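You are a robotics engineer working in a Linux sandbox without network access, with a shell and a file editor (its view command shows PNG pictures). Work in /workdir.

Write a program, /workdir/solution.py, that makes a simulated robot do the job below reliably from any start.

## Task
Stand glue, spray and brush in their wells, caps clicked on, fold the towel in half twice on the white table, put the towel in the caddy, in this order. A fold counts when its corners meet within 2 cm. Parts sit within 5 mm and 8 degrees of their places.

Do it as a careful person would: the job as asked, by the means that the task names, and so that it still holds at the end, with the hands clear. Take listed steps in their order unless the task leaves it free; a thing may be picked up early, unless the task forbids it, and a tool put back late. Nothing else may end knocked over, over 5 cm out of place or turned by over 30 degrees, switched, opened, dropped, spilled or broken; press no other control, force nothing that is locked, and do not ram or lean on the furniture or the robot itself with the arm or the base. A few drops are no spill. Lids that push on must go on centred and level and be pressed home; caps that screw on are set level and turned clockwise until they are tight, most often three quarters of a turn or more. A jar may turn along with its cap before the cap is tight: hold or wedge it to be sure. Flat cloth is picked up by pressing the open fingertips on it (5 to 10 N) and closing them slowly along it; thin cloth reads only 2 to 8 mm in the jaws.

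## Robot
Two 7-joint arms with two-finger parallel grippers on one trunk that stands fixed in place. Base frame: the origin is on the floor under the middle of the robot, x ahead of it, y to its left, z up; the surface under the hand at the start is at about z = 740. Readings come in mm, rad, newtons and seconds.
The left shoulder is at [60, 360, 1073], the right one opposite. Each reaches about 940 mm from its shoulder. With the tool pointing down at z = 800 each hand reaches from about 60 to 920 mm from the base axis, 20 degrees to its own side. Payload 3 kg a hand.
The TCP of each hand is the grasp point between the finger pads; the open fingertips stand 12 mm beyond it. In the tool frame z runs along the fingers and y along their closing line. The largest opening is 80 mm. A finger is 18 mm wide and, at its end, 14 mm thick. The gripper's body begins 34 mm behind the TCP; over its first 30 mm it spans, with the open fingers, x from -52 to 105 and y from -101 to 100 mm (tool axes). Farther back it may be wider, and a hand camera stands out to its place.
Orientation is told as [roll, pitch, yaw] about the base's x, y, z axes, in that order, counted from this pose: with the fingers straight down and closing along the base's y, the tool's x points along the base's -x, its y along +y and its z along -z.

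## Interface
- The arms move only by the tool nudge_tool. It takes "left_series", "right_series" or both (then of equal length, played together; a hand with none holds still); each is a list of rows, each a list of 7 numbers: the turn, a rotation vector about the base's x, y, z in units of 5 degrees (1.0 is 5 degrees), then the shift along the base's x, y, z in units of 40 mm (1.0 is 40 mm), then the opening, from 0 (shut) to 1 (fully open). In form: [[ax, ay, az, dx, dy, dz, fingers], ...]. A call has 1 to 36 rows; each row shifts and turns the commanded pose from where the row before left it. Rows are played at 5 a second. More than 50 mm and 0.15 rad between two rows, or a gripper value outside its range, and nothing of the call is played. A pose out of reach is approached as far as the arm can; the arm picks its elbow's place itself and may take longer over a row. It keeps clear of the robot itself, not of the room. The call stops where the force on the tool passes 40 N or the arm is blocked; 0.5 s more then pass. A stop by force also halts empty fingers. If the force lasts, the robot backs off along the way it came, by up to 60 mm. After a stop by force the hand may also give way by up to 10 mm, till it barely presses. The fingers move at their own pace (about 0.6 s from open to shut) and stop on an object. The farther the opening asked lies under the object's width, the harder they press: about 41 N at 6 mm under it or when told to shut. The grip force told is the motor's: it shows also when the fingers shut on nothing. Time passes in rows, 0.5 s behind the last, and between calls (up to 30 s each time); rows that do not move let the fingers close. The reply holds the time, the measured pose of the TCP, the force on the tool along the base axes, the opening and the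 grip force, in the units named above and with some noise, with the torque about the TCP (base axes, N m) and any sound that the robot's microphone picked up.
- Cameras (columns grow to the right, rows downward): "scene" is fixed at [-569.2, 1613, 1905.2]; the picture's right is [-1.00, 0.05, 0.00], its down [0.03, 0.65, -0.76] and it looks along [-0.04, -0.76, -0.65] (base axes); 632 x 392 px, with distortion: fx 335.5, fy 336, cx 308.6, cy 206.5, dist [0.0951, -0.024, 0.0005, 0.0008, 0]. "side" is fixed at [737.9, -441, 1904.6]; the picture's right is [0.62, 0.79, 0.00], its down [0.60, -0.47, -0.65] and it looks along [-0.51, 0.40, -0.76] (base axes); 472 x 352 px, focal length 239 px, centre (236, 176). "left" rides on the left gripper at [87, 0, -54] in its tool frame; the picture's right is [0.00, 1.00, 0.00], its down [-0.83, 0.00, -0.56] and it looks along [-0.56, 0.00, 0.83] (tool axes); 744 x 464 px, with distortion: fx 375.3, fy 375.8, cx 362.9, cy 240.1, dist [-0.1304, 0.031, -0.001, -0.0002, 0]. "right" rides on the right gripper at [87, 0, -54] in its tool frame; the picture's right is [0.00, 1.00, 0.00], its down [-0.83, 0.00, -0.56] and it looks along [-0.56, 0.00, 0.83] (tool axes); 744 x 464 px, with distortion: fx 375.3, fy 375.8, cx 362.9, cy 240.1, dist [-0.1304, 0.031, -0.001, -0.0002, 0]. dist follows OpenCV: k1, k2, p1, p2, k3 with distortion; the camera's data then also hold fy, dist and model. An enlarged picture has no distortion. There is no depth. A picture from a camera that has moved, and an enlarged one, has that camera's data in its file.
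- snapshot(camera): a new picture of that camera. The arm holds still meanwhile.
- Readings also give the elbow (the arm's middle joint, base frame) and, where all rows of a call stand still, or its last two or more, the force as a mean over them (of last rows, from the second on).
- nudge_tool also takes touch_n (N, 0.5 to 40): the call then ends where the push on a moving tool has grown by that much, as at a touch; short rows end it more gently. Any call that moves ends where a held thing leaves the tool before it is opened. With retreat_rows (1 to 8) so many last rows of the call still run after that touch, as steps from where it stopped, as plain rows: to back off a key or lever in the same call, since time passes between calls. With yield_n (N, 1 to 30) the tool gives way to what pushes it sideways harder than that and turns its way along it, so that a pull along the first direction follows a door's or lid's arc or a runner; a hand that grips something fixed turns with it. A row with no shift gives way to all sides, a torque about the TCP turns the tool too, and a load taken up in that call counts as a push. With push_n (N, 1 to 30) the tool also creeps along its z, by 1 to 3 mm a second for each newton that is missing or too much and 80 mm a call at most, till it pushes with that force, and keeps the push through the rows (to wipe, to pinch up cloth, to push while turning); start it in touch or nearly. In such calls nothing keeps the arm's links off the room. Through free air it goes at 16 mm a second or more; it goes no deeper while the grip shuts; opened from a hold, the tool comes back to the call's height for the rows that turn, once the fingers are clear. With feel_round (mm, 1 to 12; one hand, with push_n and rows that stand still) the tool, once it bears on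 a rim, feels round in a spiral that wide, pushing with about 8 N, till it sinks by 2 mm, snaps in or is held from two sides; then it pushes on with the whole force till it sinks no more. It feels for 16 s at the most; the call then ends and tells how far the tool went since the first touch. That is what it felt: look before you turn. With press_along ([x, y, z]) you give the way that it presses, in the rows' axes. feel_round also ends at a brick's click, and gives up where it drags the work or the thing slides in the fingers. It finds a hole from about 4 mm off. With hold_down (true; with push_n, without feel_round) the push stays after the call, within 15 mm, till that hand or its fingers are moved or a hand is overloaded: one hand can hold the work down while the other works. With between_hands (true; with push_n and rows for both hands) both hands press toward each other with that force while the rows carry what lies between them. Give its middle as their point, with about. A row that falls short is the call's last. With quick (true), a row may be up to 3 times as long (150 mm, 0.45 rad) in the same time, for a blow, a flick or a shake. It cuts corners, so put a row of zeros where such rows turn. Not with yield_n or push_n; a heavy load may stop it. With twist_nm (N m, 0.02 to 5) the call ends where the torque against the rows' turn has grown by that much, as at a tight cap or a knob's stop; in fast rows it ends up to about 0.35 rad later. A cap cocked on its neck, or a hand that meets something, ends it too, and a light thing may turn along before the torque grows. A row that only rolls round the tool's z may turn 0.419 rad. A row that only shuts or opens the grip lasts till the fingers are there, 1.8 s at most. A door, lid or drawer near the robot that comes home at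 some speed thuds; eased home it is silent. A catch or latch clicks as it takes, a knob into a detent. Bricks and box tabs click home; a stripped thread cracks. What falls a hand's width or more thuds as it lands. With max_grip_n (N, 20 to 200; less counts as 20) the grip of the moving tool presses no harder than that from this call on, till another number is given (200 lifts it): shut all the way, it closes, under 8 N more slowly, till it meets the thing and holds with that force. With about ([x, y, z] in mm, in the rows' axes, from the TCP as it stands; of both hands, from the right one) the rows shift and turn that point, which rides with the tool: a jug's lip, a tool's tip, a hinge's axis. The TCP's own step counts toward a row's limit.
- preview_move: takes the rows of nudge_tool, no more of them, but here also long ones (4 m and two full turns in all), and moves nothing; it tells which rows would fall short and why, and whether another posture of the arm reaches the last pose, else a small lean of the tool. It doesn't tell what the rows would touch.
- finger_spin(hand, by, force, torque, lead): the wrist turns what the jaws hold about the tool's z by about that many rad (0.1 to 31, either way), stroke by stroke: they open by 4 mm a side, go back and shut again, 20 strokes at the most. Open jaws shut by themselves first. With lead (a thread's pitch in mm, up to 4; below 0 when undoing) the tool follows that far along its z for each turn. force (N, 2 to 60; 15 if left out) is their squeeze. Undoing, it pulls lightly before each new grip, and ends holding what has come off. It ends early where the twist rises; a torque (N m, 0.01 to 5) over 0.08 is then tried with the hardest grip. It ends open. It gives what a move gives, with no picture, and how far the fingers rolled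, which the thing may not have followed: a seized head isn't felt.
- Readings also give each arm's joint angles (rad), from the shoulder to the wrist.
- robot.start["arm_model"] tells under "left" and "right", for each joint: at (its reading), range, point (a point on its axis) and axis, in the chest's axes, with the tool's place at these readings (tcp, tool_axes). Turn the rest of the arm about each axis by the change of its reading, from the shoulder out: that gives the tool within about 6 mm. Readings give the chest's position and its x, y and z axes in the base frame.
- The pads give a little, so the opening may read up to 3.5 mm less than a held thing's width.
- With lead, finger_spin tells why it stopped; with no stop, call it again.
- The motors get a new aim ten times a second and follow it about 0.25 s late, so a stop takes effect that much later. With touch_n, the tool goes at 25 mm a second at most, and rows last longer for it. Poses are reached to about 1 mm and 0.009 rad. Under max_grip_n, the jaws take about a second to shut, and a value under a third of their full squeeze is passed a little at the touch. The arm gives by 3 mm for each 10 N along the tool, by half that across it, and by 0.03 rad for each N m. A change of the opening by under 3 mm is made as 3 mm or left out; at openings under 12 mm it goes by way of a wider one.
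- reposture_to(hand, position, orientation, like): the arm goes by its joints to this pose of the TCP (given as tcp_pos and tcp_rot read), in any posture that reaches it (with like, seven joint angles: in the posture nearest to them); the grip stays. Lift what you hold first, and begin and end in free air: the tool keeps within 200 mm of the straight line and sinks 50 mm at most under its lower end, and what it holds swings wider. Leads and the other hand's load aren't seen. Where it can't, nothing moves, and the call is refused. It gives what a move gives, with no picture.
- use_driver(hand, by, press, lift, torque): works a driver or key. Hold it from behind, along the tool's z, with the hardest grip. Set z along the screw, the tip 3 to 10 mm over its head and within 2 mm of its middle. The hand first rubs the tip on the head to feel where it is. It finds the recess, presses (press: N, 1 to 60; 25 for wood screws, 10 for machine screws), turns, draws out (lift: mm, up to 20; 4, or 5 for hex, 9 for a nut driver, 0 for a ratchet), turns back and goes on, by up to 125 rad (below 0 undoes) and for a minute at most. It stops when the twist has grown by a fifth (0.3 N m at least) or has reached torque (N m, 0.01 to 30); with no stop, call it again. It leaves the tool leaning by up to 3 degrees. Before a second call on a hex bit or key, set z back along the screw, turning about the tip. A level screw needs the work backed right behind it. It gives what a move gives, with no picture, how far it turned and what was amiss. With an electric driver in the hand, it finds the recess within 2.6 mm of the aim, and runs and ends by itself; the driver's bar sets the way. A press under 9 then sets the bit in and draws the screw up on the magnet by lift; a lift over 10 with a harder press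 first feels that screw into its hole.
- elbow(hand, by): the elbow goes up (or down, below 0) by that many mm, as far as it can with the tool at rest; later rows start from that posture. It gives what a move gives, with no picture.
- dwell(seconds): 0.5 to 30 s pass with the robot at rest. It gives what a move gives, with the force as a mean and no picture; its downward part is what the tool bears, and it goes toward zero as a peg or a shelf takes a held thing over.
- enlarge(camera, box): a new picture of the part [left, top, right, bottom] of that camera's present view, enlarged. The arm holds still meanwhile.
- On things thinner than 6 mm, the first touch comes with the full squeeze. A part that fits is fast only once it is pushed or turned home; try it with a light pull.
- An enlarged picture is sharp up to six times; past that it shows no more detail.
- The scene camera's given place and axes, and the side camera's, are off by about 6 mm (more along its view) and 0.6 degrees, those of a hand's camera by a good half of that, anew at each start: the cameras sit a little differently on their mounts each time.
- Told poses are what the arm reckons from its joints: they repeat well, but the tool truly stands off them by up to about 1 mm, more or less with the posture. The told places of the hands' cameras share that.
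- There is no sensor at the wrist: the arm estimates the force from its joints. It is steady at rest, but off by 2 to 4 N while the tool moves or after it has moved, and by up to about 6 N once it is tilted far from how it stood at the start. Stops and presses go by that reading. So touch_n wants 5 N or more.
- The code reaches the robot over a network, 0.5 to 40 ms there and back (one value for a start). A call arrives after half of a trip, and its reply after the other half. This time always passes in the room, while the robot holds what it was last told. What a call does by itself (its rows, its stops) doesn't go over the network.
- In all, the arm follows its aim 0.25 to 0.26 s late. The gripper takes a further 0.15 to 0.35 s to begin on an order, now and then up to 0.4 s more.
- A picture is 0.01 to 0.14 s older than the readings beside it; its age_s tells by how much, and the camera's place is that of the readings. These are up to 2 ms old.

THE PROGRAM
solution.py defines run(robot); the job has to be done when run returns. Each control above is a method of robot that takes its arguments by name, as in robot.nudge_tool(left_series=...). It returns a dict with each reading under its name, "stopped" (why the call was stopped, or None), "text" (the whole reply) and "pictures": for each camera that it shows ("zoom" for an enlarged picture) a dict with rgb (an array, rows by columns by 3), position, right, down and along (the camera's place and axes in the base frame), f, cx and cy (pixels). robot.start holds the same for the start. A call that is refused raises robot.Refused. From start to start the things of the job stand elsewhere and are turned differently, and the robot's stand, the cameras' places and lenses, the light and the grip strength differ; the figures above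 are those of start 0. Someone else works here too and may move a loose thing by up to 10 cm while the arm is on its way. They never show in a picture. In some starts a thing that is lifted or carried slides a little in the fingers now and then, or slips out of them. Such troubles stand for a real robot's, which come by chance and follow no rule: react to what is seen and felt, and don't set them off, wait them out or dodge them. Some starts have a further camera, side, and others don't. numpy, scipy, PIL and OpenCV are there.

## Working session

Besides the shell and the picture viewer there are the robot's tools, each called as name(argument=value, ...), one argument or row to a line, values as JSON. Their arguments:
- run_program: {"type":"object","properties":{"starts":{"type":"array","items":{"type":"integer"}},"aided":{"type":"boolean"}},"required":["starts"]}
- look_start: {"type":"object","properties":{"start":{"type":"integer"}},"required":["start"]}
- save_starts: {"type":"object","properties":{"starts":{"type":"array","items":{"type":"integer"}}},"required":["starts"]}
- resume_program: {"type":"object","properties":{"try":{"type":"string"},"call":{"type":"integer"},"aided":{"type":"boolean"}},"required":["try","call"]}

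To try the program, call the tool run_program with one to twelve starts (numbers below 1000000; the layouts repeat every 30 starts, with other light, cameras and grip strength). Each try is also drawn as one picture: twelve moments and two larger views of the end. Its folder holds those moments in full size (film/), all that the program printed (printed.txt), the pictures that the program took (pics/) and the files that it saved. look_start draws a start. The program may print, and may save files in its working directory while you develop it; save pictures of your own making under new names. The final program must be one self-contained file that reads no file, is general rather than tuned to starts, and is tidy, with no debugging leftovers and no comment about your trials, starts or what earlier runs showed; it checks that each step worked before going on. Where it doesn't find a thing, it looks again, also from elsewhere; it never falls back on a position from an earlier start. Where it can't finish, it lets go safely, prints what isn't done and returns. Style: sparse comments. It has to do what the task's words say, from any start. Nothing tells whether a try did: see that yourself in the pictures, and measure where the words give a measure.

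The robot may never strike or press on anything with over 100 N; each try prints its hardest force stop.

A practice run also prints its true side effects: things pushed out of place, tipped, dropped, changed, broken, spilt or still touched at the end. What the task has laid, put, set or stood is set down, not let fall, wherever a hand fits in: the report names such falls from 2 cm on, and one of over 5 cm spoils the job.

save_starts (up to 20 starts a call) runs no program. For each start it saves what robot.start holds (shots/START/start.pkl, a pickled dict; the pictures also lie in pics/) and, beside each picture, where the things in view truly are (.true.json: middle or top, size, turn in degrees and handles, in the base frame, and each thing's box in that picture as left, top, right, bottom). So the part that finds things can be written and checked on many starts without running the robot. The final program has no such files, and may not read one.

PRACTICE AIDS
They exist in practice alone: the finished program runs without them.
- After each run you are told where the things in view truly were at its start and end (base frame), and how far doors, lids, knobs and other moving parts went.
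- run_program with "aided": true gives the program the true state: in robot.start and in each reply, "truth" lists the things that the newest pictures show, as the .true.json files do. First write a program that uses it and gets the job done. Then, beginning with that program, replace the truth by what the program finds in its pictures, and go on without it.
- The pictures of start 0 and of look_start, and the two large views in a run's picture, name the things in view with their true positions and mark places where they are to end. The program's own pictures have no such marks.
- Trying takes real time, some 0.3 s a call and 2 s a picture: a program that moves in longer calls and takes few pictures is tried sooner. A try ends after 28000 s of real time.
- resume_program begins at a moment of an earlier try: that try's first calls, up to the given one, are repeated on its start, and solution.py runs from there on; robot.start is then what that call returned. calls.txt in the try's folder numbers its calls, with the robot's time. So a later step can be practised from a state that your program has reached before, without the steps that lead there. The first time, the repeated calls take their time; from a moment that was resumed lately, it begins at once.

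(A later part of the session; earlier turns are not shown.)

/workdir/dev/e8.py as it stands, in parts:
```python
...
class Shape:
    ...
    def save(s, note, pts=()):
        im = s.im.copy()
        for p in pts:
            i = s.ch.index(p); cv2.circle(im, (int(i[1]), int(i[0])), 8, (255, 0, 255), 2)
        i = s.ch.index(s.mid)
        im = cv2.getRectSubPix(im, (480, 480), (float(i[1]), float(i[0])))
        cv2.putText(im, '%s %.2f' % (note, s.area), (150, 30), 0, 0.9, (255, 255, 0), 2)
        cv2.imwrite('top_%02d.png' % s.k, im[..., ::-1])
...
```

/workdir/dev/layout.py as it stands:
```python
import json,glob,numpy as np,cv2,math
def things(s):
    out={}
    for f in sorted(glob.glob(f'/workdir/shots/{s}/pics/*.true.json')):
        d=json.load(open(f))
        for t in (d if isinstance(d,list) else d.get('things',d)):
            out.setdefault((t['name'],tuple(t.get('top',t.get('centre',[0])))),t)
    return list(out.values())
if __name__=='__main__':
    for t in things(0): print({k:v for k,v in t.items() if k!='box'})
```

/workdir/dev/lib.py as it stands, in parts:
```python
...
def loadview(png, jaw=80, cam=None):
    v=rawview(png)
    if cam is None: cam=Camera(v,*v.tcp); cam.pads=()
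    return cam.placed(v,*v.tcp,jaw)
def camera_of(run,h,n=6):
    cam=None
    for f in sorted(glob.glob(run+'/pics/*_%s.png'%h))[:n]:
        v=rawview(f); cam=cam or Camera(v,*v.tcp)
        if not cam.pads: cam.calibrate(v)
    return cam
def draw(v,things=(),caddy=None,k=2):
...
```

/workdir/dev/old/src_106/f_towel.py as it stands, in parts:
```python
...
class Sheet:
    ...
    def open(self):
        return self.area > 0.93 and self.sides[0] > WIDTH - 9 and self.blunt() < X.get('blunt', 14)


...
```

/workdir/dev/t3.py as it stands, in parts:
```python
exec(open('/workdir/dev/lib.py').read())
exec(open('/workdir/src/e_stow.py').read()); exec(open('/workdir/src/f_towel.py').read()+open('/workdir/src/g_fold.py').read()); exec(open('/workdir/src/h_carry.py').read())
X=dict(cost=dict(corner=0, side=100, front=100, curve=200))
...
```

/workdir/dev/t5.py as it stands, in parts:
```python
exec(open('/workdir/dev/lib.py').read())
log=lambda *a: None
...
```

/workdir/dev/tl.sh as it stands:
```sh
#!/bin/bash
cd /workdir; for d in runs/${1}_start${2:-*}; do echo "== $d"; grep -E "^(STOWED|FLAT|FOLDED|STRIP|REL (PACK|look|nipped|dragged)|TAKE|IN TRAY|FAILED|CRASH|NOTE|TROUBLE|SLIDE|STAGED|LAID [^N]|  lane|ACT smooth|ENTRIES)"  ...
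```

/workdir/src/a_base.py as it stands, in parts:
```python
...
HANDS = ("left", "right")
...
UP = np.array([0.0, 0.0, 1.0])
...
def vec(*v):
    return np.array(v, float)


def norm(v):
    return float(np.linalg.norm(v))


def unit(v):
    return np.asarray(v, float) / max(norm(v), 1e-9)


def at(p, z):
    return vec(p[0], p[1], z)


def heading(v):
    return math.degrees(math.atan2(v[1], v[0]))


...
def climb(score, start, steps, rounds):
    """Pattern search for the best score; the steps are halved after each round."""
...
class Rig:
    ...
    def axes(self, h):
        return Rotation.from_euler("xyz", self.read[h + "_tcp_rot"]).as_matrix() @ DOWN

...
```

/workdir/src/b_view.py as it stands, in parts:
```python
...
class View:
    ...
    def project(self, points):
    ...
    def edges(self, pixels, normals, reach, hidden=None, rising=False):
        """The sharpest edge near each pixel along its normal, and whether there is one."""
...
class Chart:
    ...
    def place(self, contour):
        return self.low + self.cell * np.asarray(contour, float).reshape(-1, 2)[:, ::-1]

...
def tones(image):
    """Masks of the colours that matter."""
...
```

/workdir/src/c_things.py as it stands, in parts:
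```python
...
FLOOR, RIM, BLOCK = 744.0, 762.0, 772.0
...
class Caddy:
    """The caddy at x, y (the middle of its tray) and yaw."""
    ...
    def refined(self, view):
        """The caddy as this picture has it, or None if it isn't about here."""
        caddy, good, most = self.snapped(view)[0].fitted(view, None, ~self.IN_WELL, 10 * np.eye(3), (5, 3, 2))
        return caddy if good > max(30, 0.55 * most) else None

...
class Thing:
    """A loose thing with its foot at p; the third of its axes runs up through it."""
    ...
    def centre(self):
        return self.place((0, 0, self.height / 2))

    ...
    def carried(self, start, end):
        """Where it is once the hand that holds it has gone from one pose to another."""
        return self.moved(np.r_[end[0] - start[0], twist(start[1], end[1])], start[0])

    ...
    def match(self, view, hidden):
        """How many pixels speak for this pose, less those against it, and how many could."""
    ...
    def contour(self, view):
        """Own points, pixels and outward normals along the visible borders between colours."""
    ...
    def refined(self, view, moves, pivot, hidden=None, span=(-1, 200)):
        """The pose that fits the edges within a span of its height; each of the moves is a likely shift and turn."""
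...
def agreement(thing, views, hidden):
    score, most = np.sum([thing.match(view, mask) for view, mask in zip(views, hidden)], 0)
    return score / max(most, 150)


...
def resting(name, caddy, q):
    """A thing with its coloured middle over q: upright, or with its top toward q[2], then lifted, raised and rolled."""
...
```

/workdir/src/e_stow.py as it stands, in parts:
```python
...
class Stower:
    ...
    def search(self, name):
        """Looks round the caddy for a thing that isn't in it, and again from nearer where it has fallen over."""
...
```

View /workdir/view/a.png

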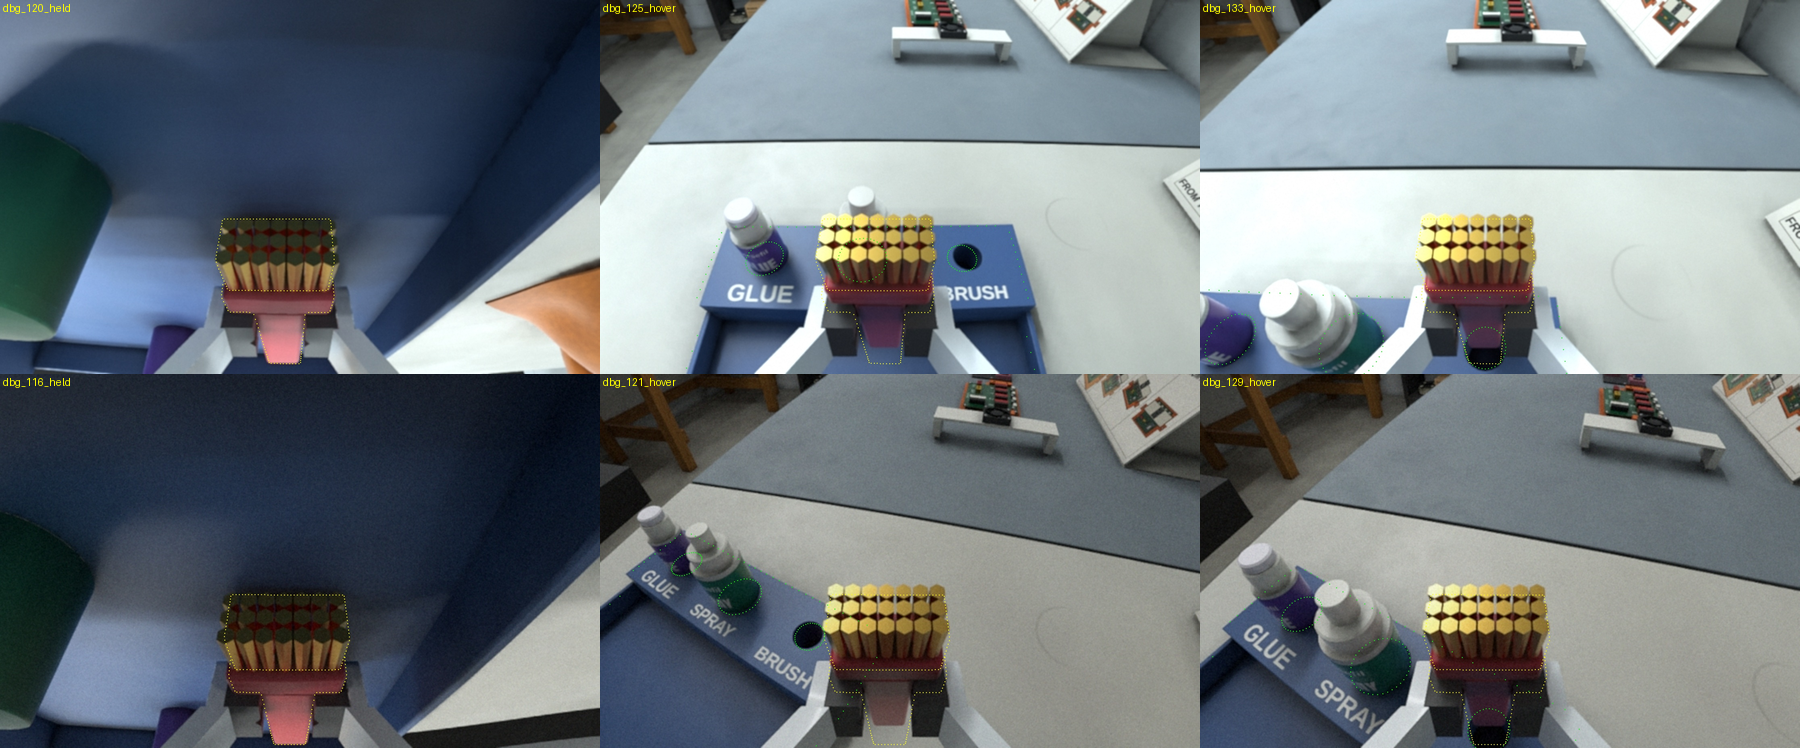

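```bash
cd /workdir; cat > dev/t6.py <<'EOF'
exec(open('/workdir/dev/lib.py').read())
exec(open('/workdir/src/e_stow.py').read())
import re,os
log=lambda *a: None
def dataset():
    out=[]
    for run in sorted(glob.glob('/workdir/runs/08[58]_*')+glob.glob('/workdir/runs/086_start3')+glob.glob('/workdir/runs/10[789]_*')+glob.glob('/workdir/runs/11?_*')):
        L=[l.rstrip() for l in open(run+'/log.txt')]
        pics={h:sorted(glob.glob(run+'/pics/*_%s.png'%h))[1:] for h in HANDS}; n={h:0 for h in HANDS}; cams={}
        cur=None; W={}; name=None; held=None; state=None
        for k,l in enumerate(L):
            if l.startswith('STOWED'): break
            if ' dwell ' in l:
                for h,w in zip(HANDS,re.findall(r' w([\d.]+) g',l)): W[h]=float(w)
            m=re.match(r"#\d+ snapshot .*'(left|right)'",l)
            if m:
                h=m[1]; cur=(h,pics[h][n[h]],W.get(h,80)); n[h]+=1
                if state=='pre': held=cur; state='held'; first=True
            if l.startswith('==='): name=l[4:].strip()
            if l.startswith('  plan'): plan=l
            if l.startswith('  pre'): state='pre'; lean=float(re.search(r'lean ([\d.]+)',[x for x in L[k:k+3] if 'ERR' in x][0])[1]) if any('ERR' in x for x in L[k:k+3]) else None
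            if l.startswith('  gauge') and first and lean is not None:
                first=False
                m=re.search(r'ERR (.*?) \[(.*?)\] lean ([\d.]+) true (\d+)',[x for x in L[k:k+3] if 'ERR' in x][0])
                if int(m[4])<90 and (lean<5 or name=='brush'): out.append(dict(run=run,name=name,held=held,hover=cur,err=np.array(m[2].split(),float),lean=lean,plan=plan,line=l))
    return out
CAM={}
def load(d):
    h=d['held'][0]; key=(d['run'],h)
    if key not in CAM: CAM[key]=camera_of(d['run'],h,6)
    a,b=(loadview(f,w,CAM[key]) for _,f,w in (d['held'],d['hover']))
    p,R=a.tcp; name=d['name']
    if name=='brush':
        top=unit(at(R[:,0],0)); t=resting(name,Caddy((*p[:2],0)),(0,0,heading(top))); 
        t=Thing(name,t.p+at(p-t.place((0,0,62)),0)+ (p[2]-2.5-t.centre()[2]>3)*0*UP,t.axes)
        if p[2]<752: t.p[2]-=4
    else: t=Thing(name,at(p,FLOOR))
    moves=lambda R,l,u,s: np.array([[*1.5*R[:,1],0,0,0],[*l*unit(np.cross(R[:,1],UP)),0,0,0],[0,0,u,0,0,0],[0,0,0,*s*R[:,1]]])
    t=t.refined(a,moves(R,3,.03,.008),p); t=t.refined(a,moves(R,3,.03,.008),p); t=t.refined(a,np.c_[t.axes[:,:2].T,np.zeros((2,3))],t.p,span=(-1,12))
    return a,b,t,t.carried(a.tcp,b.tcp),moves
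def support(thing,view,other):
    points,normals=thing.contour(view); px=view.project(thing.place(points))
    moved=abs(np.sum((view.project(other.place(points))-px)*normals,1))>2.5
    if moved.sum()<4: return np.nan
    _,found,seen=view.edges(px[moved],normals[moved],1.5)
    return found[seen].mean() if seen.any() else np.nan
if __name__=='__main__':
  for d in dataset():
    a,view,t0,held,mv=load(d); pivot,R=view.tcp; blank=np.zeros_like(view.open)
    moves=mv(R,1,1,math.radians(1))[1:]
    def score(q): return held.moved(q@moves,pivot).match(view,blank)[0]*(1-0.003*(abs(q[0])+abs(q[2])))
    start=max((vec(0,-k,0) for k in range(0,26,2)),key=score)
    now=held.moved(climb(score,start,(2,2,4),2)[0]@moves,pivot); now=now.refined(view,mv(R,1,3,.03),pivot)
    if norm(now.p-held.p)>2.5 or norm(d['err'])>3:
        print(d['run'][14:],d['name'],'err',d['err'],'foot',(now.p-held.p).round(0),'centre',(now.centre()-held.centre()).round(0),'old %.2f new %.2f'%(support(held,view,now),support(now,view,held)),'tone %.2f %.2f'%(agreement(held,[view],[blank]),agreement(now,[view],[blank])))
EOF
python3 dev/t6.py
```

```text
085_start11 brush err [ 2.  -2.3  0.2] foot [-1.  5.  3.] centre [0. 0. 3.] old 0.11 new 0.52 tone 0.25 0.44
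085_start11 glue cap err [ 0.3 -0.3  7.2] foot [-2.  1. -7.] centre [-1.  1. -7.] old 0.00 new 1.00 tone 0.56 0.96
085_start2 brush err [0.1 1.7 1. ] foot [2. 9. 1.] centre [0. 1. 0.] old 0.06 new 0.43 tone 0.12 0.59
085_start8 brush err [-0.3 -0.1 -1.5] foot [ 1.  2. -4.] centre [ 1. -1. -4.] old 0.11 new 0.51 tone 0.24 0.48
086_start3 glue err [-0.1  0.4  0.8] foot [ 1. -2. -3.] centre [ 1. -1. -2.] old 0.93 new 1.00 tone 0.87 0.96
086_start3 brush err [-0.9  0.4  0.1] foot [-2.  4.  1.] centre [ 0. -1.  1.] old 0.08 new 0.43 tone 0.08 0.35
086_start3 glue cap err [-0.2 -0.7 -0.9] foot [ 2. -2. -3.] centre [ 2. -2. -3.] old 0.22 new 1.00 tone 0.87 0.95
086_start3 spray cap err [-0.3 -0.3 -0.5] foot [ 1.  1. -3.] centre [ 2.  3. -3.] old 1.00 new 0.04 tone 0.72 0.83
086_start3 spray cap err [-0.2 -0.7  0.4] foot [ 1.  1. -3.] centre [ 1.  2. -3.] old 1.00 new 0.00 tone 0.68 0.76
088_start10 brush err [ 1.4 -0.5 -2.5] foot [1. 5. 0.] centre [ 0.  0. -0.] old 0.09 new 0.44 tone 0.30 0.58
088_start16 brush err [-0.4 -0.3 -0.3] foot [-0.  4. -1.] centre [-0. -1. -1.] old 0.16 new 0.71 tone 0.23 0.50
088_start21 brush err [ 0.6  0.3 -1.2] foot [ 0.  9. -5.] centre [-1.  2. -5.] old 0.17 new 0.52 tone 0.13 0.48
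088_start22 brush err [ 0.2 -1.8  1.9] foot [-2. -6.  1.] centre [-0. -0.  0.] old 0.12 new 0.47 tone 0.44 0.71
088_start25 brush err [-0.9  0.6  0.3] foot [1. 5. 1.] centre [ 0. -0.  0.] old 0.13 new 0.53 tone 0.30 0.60
088_start3 glue err [-0.9 -0.5  0.8] foot [ 1. -1. -2.] centre [ 0. -0. -2.] old 0.88 new 1.00 tone 0.87 0.95
088_start3 spray err [-0.3  0.1  0. ] foot [-1.  1. -4.] centre [-1.  1. -4.] old 0.68 new 1.00 tone 0.77 0.94
088_start3 brush err [1.  0.1 1.7] foot [-3. -3. -1.] centre [-2. -1. -1.] old 0.18 new 0.75 tone 0.50 0.56
088_start3 spray cap err [0.7 0.3 0.2] foot [ 3. -1. -4.] centre [ 3. -1. -4.] old 0.08 new 1.00 tone 0.78 0.88
088_start3 brush err [ 0.2 -0.9 -0.4] foot [-3. -3.  1.] centre [-0. -0.  0.] old 0.19 new 0.73 tone 0.31 0.48
088_start3 brush err [-1.4  0.7 -3.9] foot [-1. -0.  3.] centre [0. 1. 3.] old 0.26 new 0.68 tone 0.47 0.50
088_start7 brush err [-0.8  0.   0.5] foot [2. 8. 1.] centre [0. 1. 0.] old 0.22 new 0.57 tone 0.27 0.60
088_start7 glue cap err [ 1.  -1.  16.7] foot [ -1.   0. -16.] centre [ -1.   0. -16.] old 0.10 new 1.00 tone 0.21 0.98
107_start30 brush err [ 1.1  0.3 -0.6] foot [-1. -0. -6.] centre [-1. -1. -6.] old 0.10 new 0.41 tone 0.21 0.38
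107_start31 brush err [-1.1 -0.4  1. ] foot [-4. -3.  1.] centre [ 0. -0.  0.] old 0.15 new 0.40 tone 0.34 0.60
107_start32 glue err [-0.3  0.  -6.8] foot [-3.  5. -1.] centre [-2.  2. -1.] old 0.39 new 0.98 tone 0.71 0.79
107_start32 glue err [ 0.  -0.  -7.4] foot [-3.  4. -1.] centre [-2.  1. -1.] old 0.42 new 0.97 tone 0.72 0.79
107_start33 brush err [ 0.1  0.3 -0.6] foot [-1.  6.  1.] centre [-0.  0.  0.] old 0.15 new 0.57 tone 0.24 0.52
107_start34 brush err [ 1.6 -1.4  1.1] foot [-4.  3.  1.] centre [ 0. -0.  0.] old 0.29 new 0.55 tone 0.33 0.59
107_start35 brush err [ 0.4  0.1 -4.1] foot [-4. -7.  5.] centre [-1. -1.  4.] old 0.19 new 0.40 tone 0.46 0.65
107_start35 brush err [0.7 3.  3.8] foot [ -7. -12.  -0.] centre [-3. -6. -1.] old 0.23 new 0.40 tone 0.45 0.64
107_start37 brush err [-1.1 -0.7  1.2] foot [1. 3. 1.] centre [-0. -1.  1.] old 0.12 new 0.40 tone 0.30 0.53
107_start38 brush err [-0.  -4.4  1.2] foot [-0.  3. -3.] centre [-0.  0. -3.] old 0.08 new 0.63 tone 0.29 0.45
107_start38 spray cap err [-0.5  0.2  6.2] foot [-1.  1. -7.] centre [ 0.  0. -7.] old 0.17 new 0.94 tone 0.65 0.95
107_start39 brush err [ 0.6 -0.4 -0.1] foot [-3. -7.  3.] centre [-1. -1.  2.] old 0.10 new 0.60 tone 0.43 0.70
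107_start40 brush err [-0.2 -0.1  0.8] foot [1. 6. 1.] centre [0. 0. 0.] old 0.10 new 0.41 tone 0.30 0.57
107_start41 brush err [ 2.3 -5.6  0.7] foot [-2. 10.  0.] centre [-1.  4. -0.] old 0.14 new 0.63 tone 0.37 0.56
107_start41 brush err [ 0.8 -6.1  2.5] foot [-2.  8. -1.] centre [-1.  3. -1.] old 0.15 new 0.58 tone 0.38 0.53
```

```bash
cd /workdir; cat > dev/t7.py <<'EOF'
__name__='x'; exec(open('/workdir/dev/t6.py').read())
tiles=[]
for d in dataset():
    if d['name']!='brush': continue
    a,b,t0,held,mv=load(d); col=[]
    for v in (a,b):
        r,g,bl=np.moveaxis(cv2.GaussianBlur(v.image,(0,0),0.7),-1,0)+0.01
        im=np.clip(255*(v.image/1.3)**0.7,0,255).astype(np.uint8)[330:464,320:410]
        m=np.zeros_like(v.rgb); k=(r>1.1*g)&(g<1.15*bl); m[k]=(0,160,255); m[(r>1.2*g)&(g<1.15*bl)]=(255,0,255); m[v.tones['red']]=(255,0,0)
        col.append(np.hstack([im,m[330:464,320:410]]))
    t=np.vstack(col).copy(); cv2.putText(t,d['run'][14:].replace('_start','-')+' %.0f'%norm(d['err']),(2,145),0,0.5,(255,255,0),1); tiles.append(t)
while len(tiles)%9: tiles.append(0*tiles[0])
Image.fromarray(np.vstack([np.hstack(tiles[k:k+9]) for k in range(0,len(tiles),9)])).save('/workdir/view/a.png')
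EOF
python3 dev/t7.py
```

```text
(no output)
```

View /workdir/view/a.png

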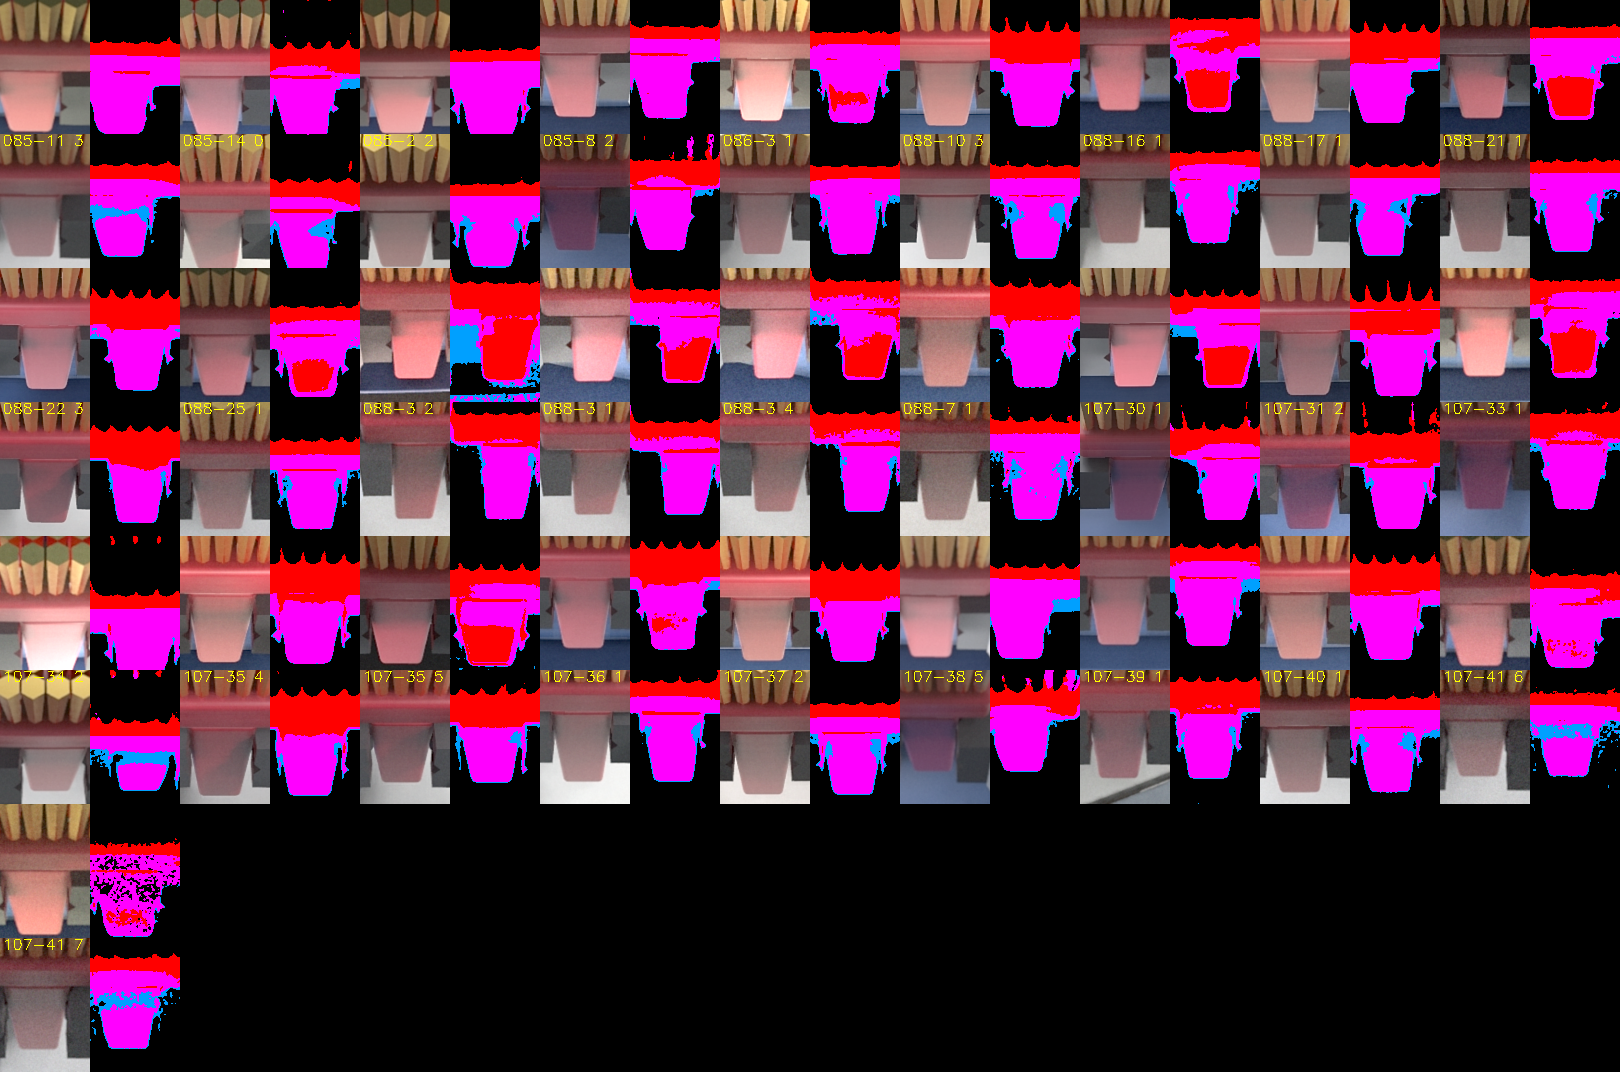

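```bash
cd /workdir; cat > dev/t7.py <<'EOF'
__name__='x'; exec(open('/workdir/dev/t6.py').read())
def fit(held,view,mv,parts):
    r,g,b=np.moveaxis(cv2.GaussianBlur(view.image,(0,0),0.7),-1,0)+0.01
    view.tones['red']=(r>1.15*g)&(g<1.15*b)|view.tones['red']
    pivot,R=view.tcp; blank=np.zeros_like(view.open); moves=mv(R,1,1,math.radians(1))[1:]
    def score(q): return held.moved(q@moves,pivot).match(view,blank)[0]*(1-0.003*(abs(q[0])+abs(q[2])))
    start=max((vec(0,-k,0) for k in range(0,26,2)),key=score)
    now=held.moved(climb(score,start,(2,2,4),3)[0]@moves,pivot); n1=now
    now=now.refined(view,mv(R,1,3,.03),pivot,span=(-1,85))
    return n1,now,now.refined(view,np.c_[now.axes[:,:2].T,np.zeros((2,3))],now.p,span=(-1,12))
tiles=[]
for d in dataset():
    if d['name']!='brush': continue
    a,b,t0,held,mv=load(d)
    # a better held pose: true height, foot fitted
    p,R=a.tcp; z0=min((751.6,747.6),key=lambda z:abs(z+2.6-p[2])); t0.p[2]+=z0-t0.centre()[2]
    best=max((t0.moved(np.r_[k*t0.axes[:,2],0,0,0],p) for k in range(-6,7)),key=lambda t:t.match(a,np.zeros_like(a.open))[0])
    t0=best.refined(a,mv(R,3,.03,.008),p); t0=t0.refined(a,np.c_[t0.axes[:,:2].T,np.zeros((2,3))],t0.p,span=(-1,12))
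    held=t0.carried(a.tcp,b.tcp); ref=fit(t0,a,mv,None)[2].carried(a.tcp,b.tcp); n1,n2,now=fit(held,b,mv,None); Rb=b.tcp[1]; fw=unit(at(Rb[:,2],0))
    f=lambda t,u:[round(float((t.p-u.p)@fw),1),round(float((t.centre()-u.centre())@fw),1),round(float(t.p[2]-u.p[2]),1)]
    print(d['run'][14:],'true centre,z',round(float(-d['err']@fw),1),-d['err'][2],'tone',f(n1,held),'final',f(now,held),'ref',f(ref,held),'diff',f(now,ref))
    tiles.append(draw(b,[now],k=1)[240:464,270:460])
while len(tiles)%9: tiles.append(0*tiles[0])
Image.fromarray(np.vstack([np.hstack(tiles[k:k+9]) for k in range(0,len(tiles),9)])).save('/workdir/view/a.png')
EOF
python3 dev/t7.py
```

```text
085_start11 true centre,z 2.7 -0.2 tone [3.1, 2.2, 0.6] final [3.1, 2.2, 0.6] ref [-1.0, -1.0, 1.0] diff [4.1, 3.2, -0.4]
085_start14 true centre,z -0.0 -0.0 tone [0.0, 0.0, 0.0] final [0.0, 0.0, 0.0] ref [-3.1, -1.3, -0.8] diff [3.1, 1.3, 0.8]
085_start2 true centre,z -1.7 -1.0 tone [0.2, -0.7, 2.1] final [0.2, -0.7, 2.1] ref [-0.5, -0.5, 0.5] diff [0.7, -0.2, 1.6]
085_start8 true centre,z 0.1 1.5 tone [0.0, 0.0, 0.0] final [0.3, 0.1, 0.1] ref [-0.1, -0.2, 0.5] diff [0.3, 0.3, -0.4]
086_start3 true centre,z -0.7 -0.1 tone [-2.2, -0.4, -2.3] final [-2.5, -0.5, -2.4] ref [0.0, 0.0, 0.0] diff [-2.5, -0.5, -2.4]
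088_start10 true centre,z 0.3 2.5 tone [0.0, 0.0, 0.0] final [0.0, 0.0, 0.0] ref [0.0, 0.0, 0.0] diff [0.0, 0.0, 0.0]
088_start16 true centre,z 0.3 0.3 tone [0.0, 0.0, 0.0] final [0.5, 0.2, 0.2] ref [0.1, 0.1, -0.5] diff [0.4, 0.1, 0.7]
088_start17 true centre,z 0.3 0.3 tone [0.0, 0.0, 0.0] final [0.0, 0.0, 0.0] ref [-3.5, -1.7, -0.8] diff [3.5, 1.7, 0.8]
088_start21 true centre,z -0.4 1.2 tone [1.2, 0.3, 0.1] final [0.3, -0.1, -0.3] ref [-0.2, -0.4, 1.0] diff [0.5, 0.3, -1.3]
088_start22 true centre,z -1.6 -1.9 tone [-4.2, -1.5, -1.5] final [-5.1, -1.8, -1.9] ref [-5.1, -1.5, -2.7] diff [0.0, -0.3, 0.8]
088_start25 true centre,z -0.4 -0.3 tone [0.0, 0.0, 0.0] final [0.0, 0.0, 0.0] ref [-3.7, -2.0, -0.3] diff [3.7, 2.0, 0.3]
088_start3 true centre,z 0.8 -1.7 tone [-1.5, 0.3, -3.2] final [-1.8, 0.2, -3.3] ref [0.4, 1.8, -2.1] diff [-2.2, -1.6, -1.2]
088_start3 true centre,z -0.6 0.4 tone [0.5, 0.5, -1.0] final [0.5, 0.5, -1.0] ref [-0.0, -0.0, 0.0] diff [0.5, 0.5, -1.0]
088_start3 true centre,z -0.4 3.9 tone [0.0, 0.0, 0.5] final [0.1, 0.0, 0.6] ref [0.1, 0.9, -0.6] diff [0.0, -0.8, 1.1]
088_start7 true centre,z 0.2 -0.5 tone [-3.2, -1.4, -0.8] final [-3.4, -1.5, -0.9] ref [-3.8, -2.0, -0.3] diff [0.3, 0.5, -0.6]
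107_start30 true centre,z -0.2 0.6 tone [0.0, 0.0, 0.5] final [0.1, 0.0, 0.5] ref [0.0, 0.0, 0.0] diff [0.1, 0.0, 0.5]
107_start31 true centre,z -1.1 -1.0 tone [0.0, 0.0, 0.0] final [1.1, 0.4, 0.6] ref [-3.5, -1.6, -0.8] diff [4.6, 2.0, 1.4]
107_start33 true centre,z -0.3 0.6 tone [0.0, 0.0, 0.0] final [0.0, 0.0, 0.0] ref [0.0, 0.0, 0.0] diff [0.0, 0.0, 0.0]
107_start34 true centre,z 2.1 -1.1 tone [3.7, 1.9, 0.9] final [3.5, 1.8, 0.8] ref [-1.1, -0.2, -1.2] diff [4.6, 2.0, 1.9]
107_start35 true centre,z 0.2 4.1 tone [0.0, 0.0, 0.5] final [0.0, -0.0, 0.5] ref [-0.0, -0.0, -0.0] diff [0.1, 0.0, 0.5]
107_start35 true centre,z 2.9 -3.8 tone [6.0, 4.2, -1.2] final [5.7, 4.1, -1.4] ref [0.1, 0.9, -0.6] diff [5.6, 3.3, -0.8]
107_start36 true centre,z -0.0 -0.6 tone [-1.1, -0.2, -0.7] final [-1.1, -0.2, -0.7] ref [0.0, 0.0, -0.5] diff [-1.1, -0.2, -0.2]
107_start37 true centre,z 1.0 -1.2 tone [-1.6, -0.7, -1.6] final [-2.1, -0.8, -1.9] ref [-2.1, -0.3, -2.8] diff [0.0, -0.5, 0.9]
107_start38 true centre,z 4.4 -1.2 tone [8.4, 4.8, 0.2] final [8.0, 4.6, -0.2] ref [-0.1, -0.2, 0.5] diff [8.0, 4.8, -0.7]
107_start39 true centre,z -0.2 0.1 tone [-3.1, -1.3, 0.1] final [-3.8, -1.6, -0.3] ref [0.0, 0.0, 0.0] diff [-3.8, -1.6, -0.3]
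107_start40 true centre,z 0.1 -0.8 tone [-1.6, -0.7, -0.2] final [-3.7, -1.4, -1.1] ref [-4.0, -2.0, -0.4] diff [0.3, 0.6, -0.8]
107_start41 true centre,z 6.0 -0.7 tone [8.1, 4.5, 2.2] final [8.4, 4.6, 2.3] ref [0.0, 0.0, 0.0] diff [8.4, 4.6, 2.3]
107_start41 true centre,z 6.1 -2.5 tone [4.0, 4.0, -1.5] final [4.0, 4.0, -1.5] ref [-2.1, -1.2, 1.4] diff [6.1, 5.2, -2.9]
```

```bash
cd /workdir; grep -v "^#" runs/107_start37/log.txt | sed -n '/===  glue cap/,/STOWED/p' | grep -E "===|plan|found glue cap|agree glue cap|TRUE|NOTE|TROUBLE|hollow glue" | cut -c1-130 | head -60; grep -E "^#" runs/107_start37/log.txt | sed -n '150,200p' | grep -E "preview" | cut -c1-220 | head
```

```text
===  glue cap
  plan direct left [-46.   0.   0.] [-46.   0.   0.]
TROUBLE the left hand was stopped on its way: stopped in row 8 (left hand): the held thing left the tool; the commanded pose is no
   TRUE glue cap [479.0, 274.0, 757.0] tilt 180 yaw -60.0 | caddy [470.0, 284.0, 744.0] 165.0
  agree glue cap 0.72 [479. 274.]
  hollow glue cap 1 0.9 0.99
  hollow glue cap 1 0.93 1.54
  found glue cap (array([479.1, 273.6, 757.4]), 180, -90)
===  glue cap
  agree glue cap 0.78 [479. 273.]
  hollow glue cap 1 0.82 1.12
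  hollow glue cap 1 0.89 1.16
  found glue cap (array([478.7, 273.4, 757.4]), 180, -90)
NOTE draw out glue cap
  agree glue cap 0.67 [481. 279.]
  hollow glue cap 1 0.92 1.04
  hollow glue cap 1 0.93 1.81
  found glue cap (array([480.8, 279.2, 757.4]), 180, -90)
===  glue cap
  agree glue cap 0.78 [481. 279.]
  hollow glue cap 1 0.82 1.16
  hollow glue cap 1 0.89 1.15
  found glue cap (array([480.7, 278.7, 757.4]), 180, -90)
NOTE draw out glue cap
  agree glue cap 0.64 [478. 290.]
  hollow glue cap 1 0.88 1.08
  hollow glue cap 1 0.93 0.97
  found glue cap (array([478.2, 289.7, 757.4]), 180, -90)
===  glue cap
  agree glue cap 0.79 [479. 290.]
  hollow glue cap 1 0.82 1.32
  hollow glue cap 1 0.89 1.23
  found glue cap (array([478.8, 290.4, 757.4]), 180, -90)
NOTE draw out glue cap
  agree glue cap 0.65 [478. 297.]
  hollow glue cap 1 0.93 0.88
  hollow glue cap 1 0.93 1.36
  found glue cap (array([478.1, 296.9, 757.4]), 180, -90)
===  glue cap
  agree glue cap 0.8 [479. 297.]
  hollow glue cap 1 0.82 1.21
  hollow glue cap 1 0.89 1.36
  found glue cap (array([478.7, 296.9, 757.4]), 180, -90)
NOTE draw out glue cap
  agree glue cap 0.65 [474. 302.]
  hollow glue cap 1 0.94 1.38
  hollow glue cap 1 0.9 2.33
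  found glue cap (array([474.2, 302.3, 757.4]), 180, -90)
===  spray cap
  plan direct left [-29.   0.   0.] [-44.   0.   0.]
  agree glue cap 0.73 [474. 303.]
  hollow glue cap 1 0.87 1.41
  hollow glue cap 1 0.95 1.15
  found glue cap (array([474.4, 303. , 757.4]), 180, -90)
===  glue cap
  agree glue cap 0.81 [474. 303.]
  hollow glue cap 1 0.82 1.12
  hollow glue cap 1 0.89 1.13
  found glue cap (array([473.9, 302.7, 757.4]), 180, -90)
NOTE draw out glue cap
#151 preview_move w0.1 every row is in reach
#155 preview_move w0.3 every row is in reach
#159 preview_move w0.6 every row is in reach
#163 preview_move w0.1 every row is in reach
#167 preview_move w0.5 every row is in reach
#172 preview_move w0.4 every row is in reach
#176 preview_move w0.1 every row is in reach
#180 preview_move w0.5 every row is in reach
#184 preview_move w0.2 every row is in reach
#188 preview_move w0.7 every row is in reach
```

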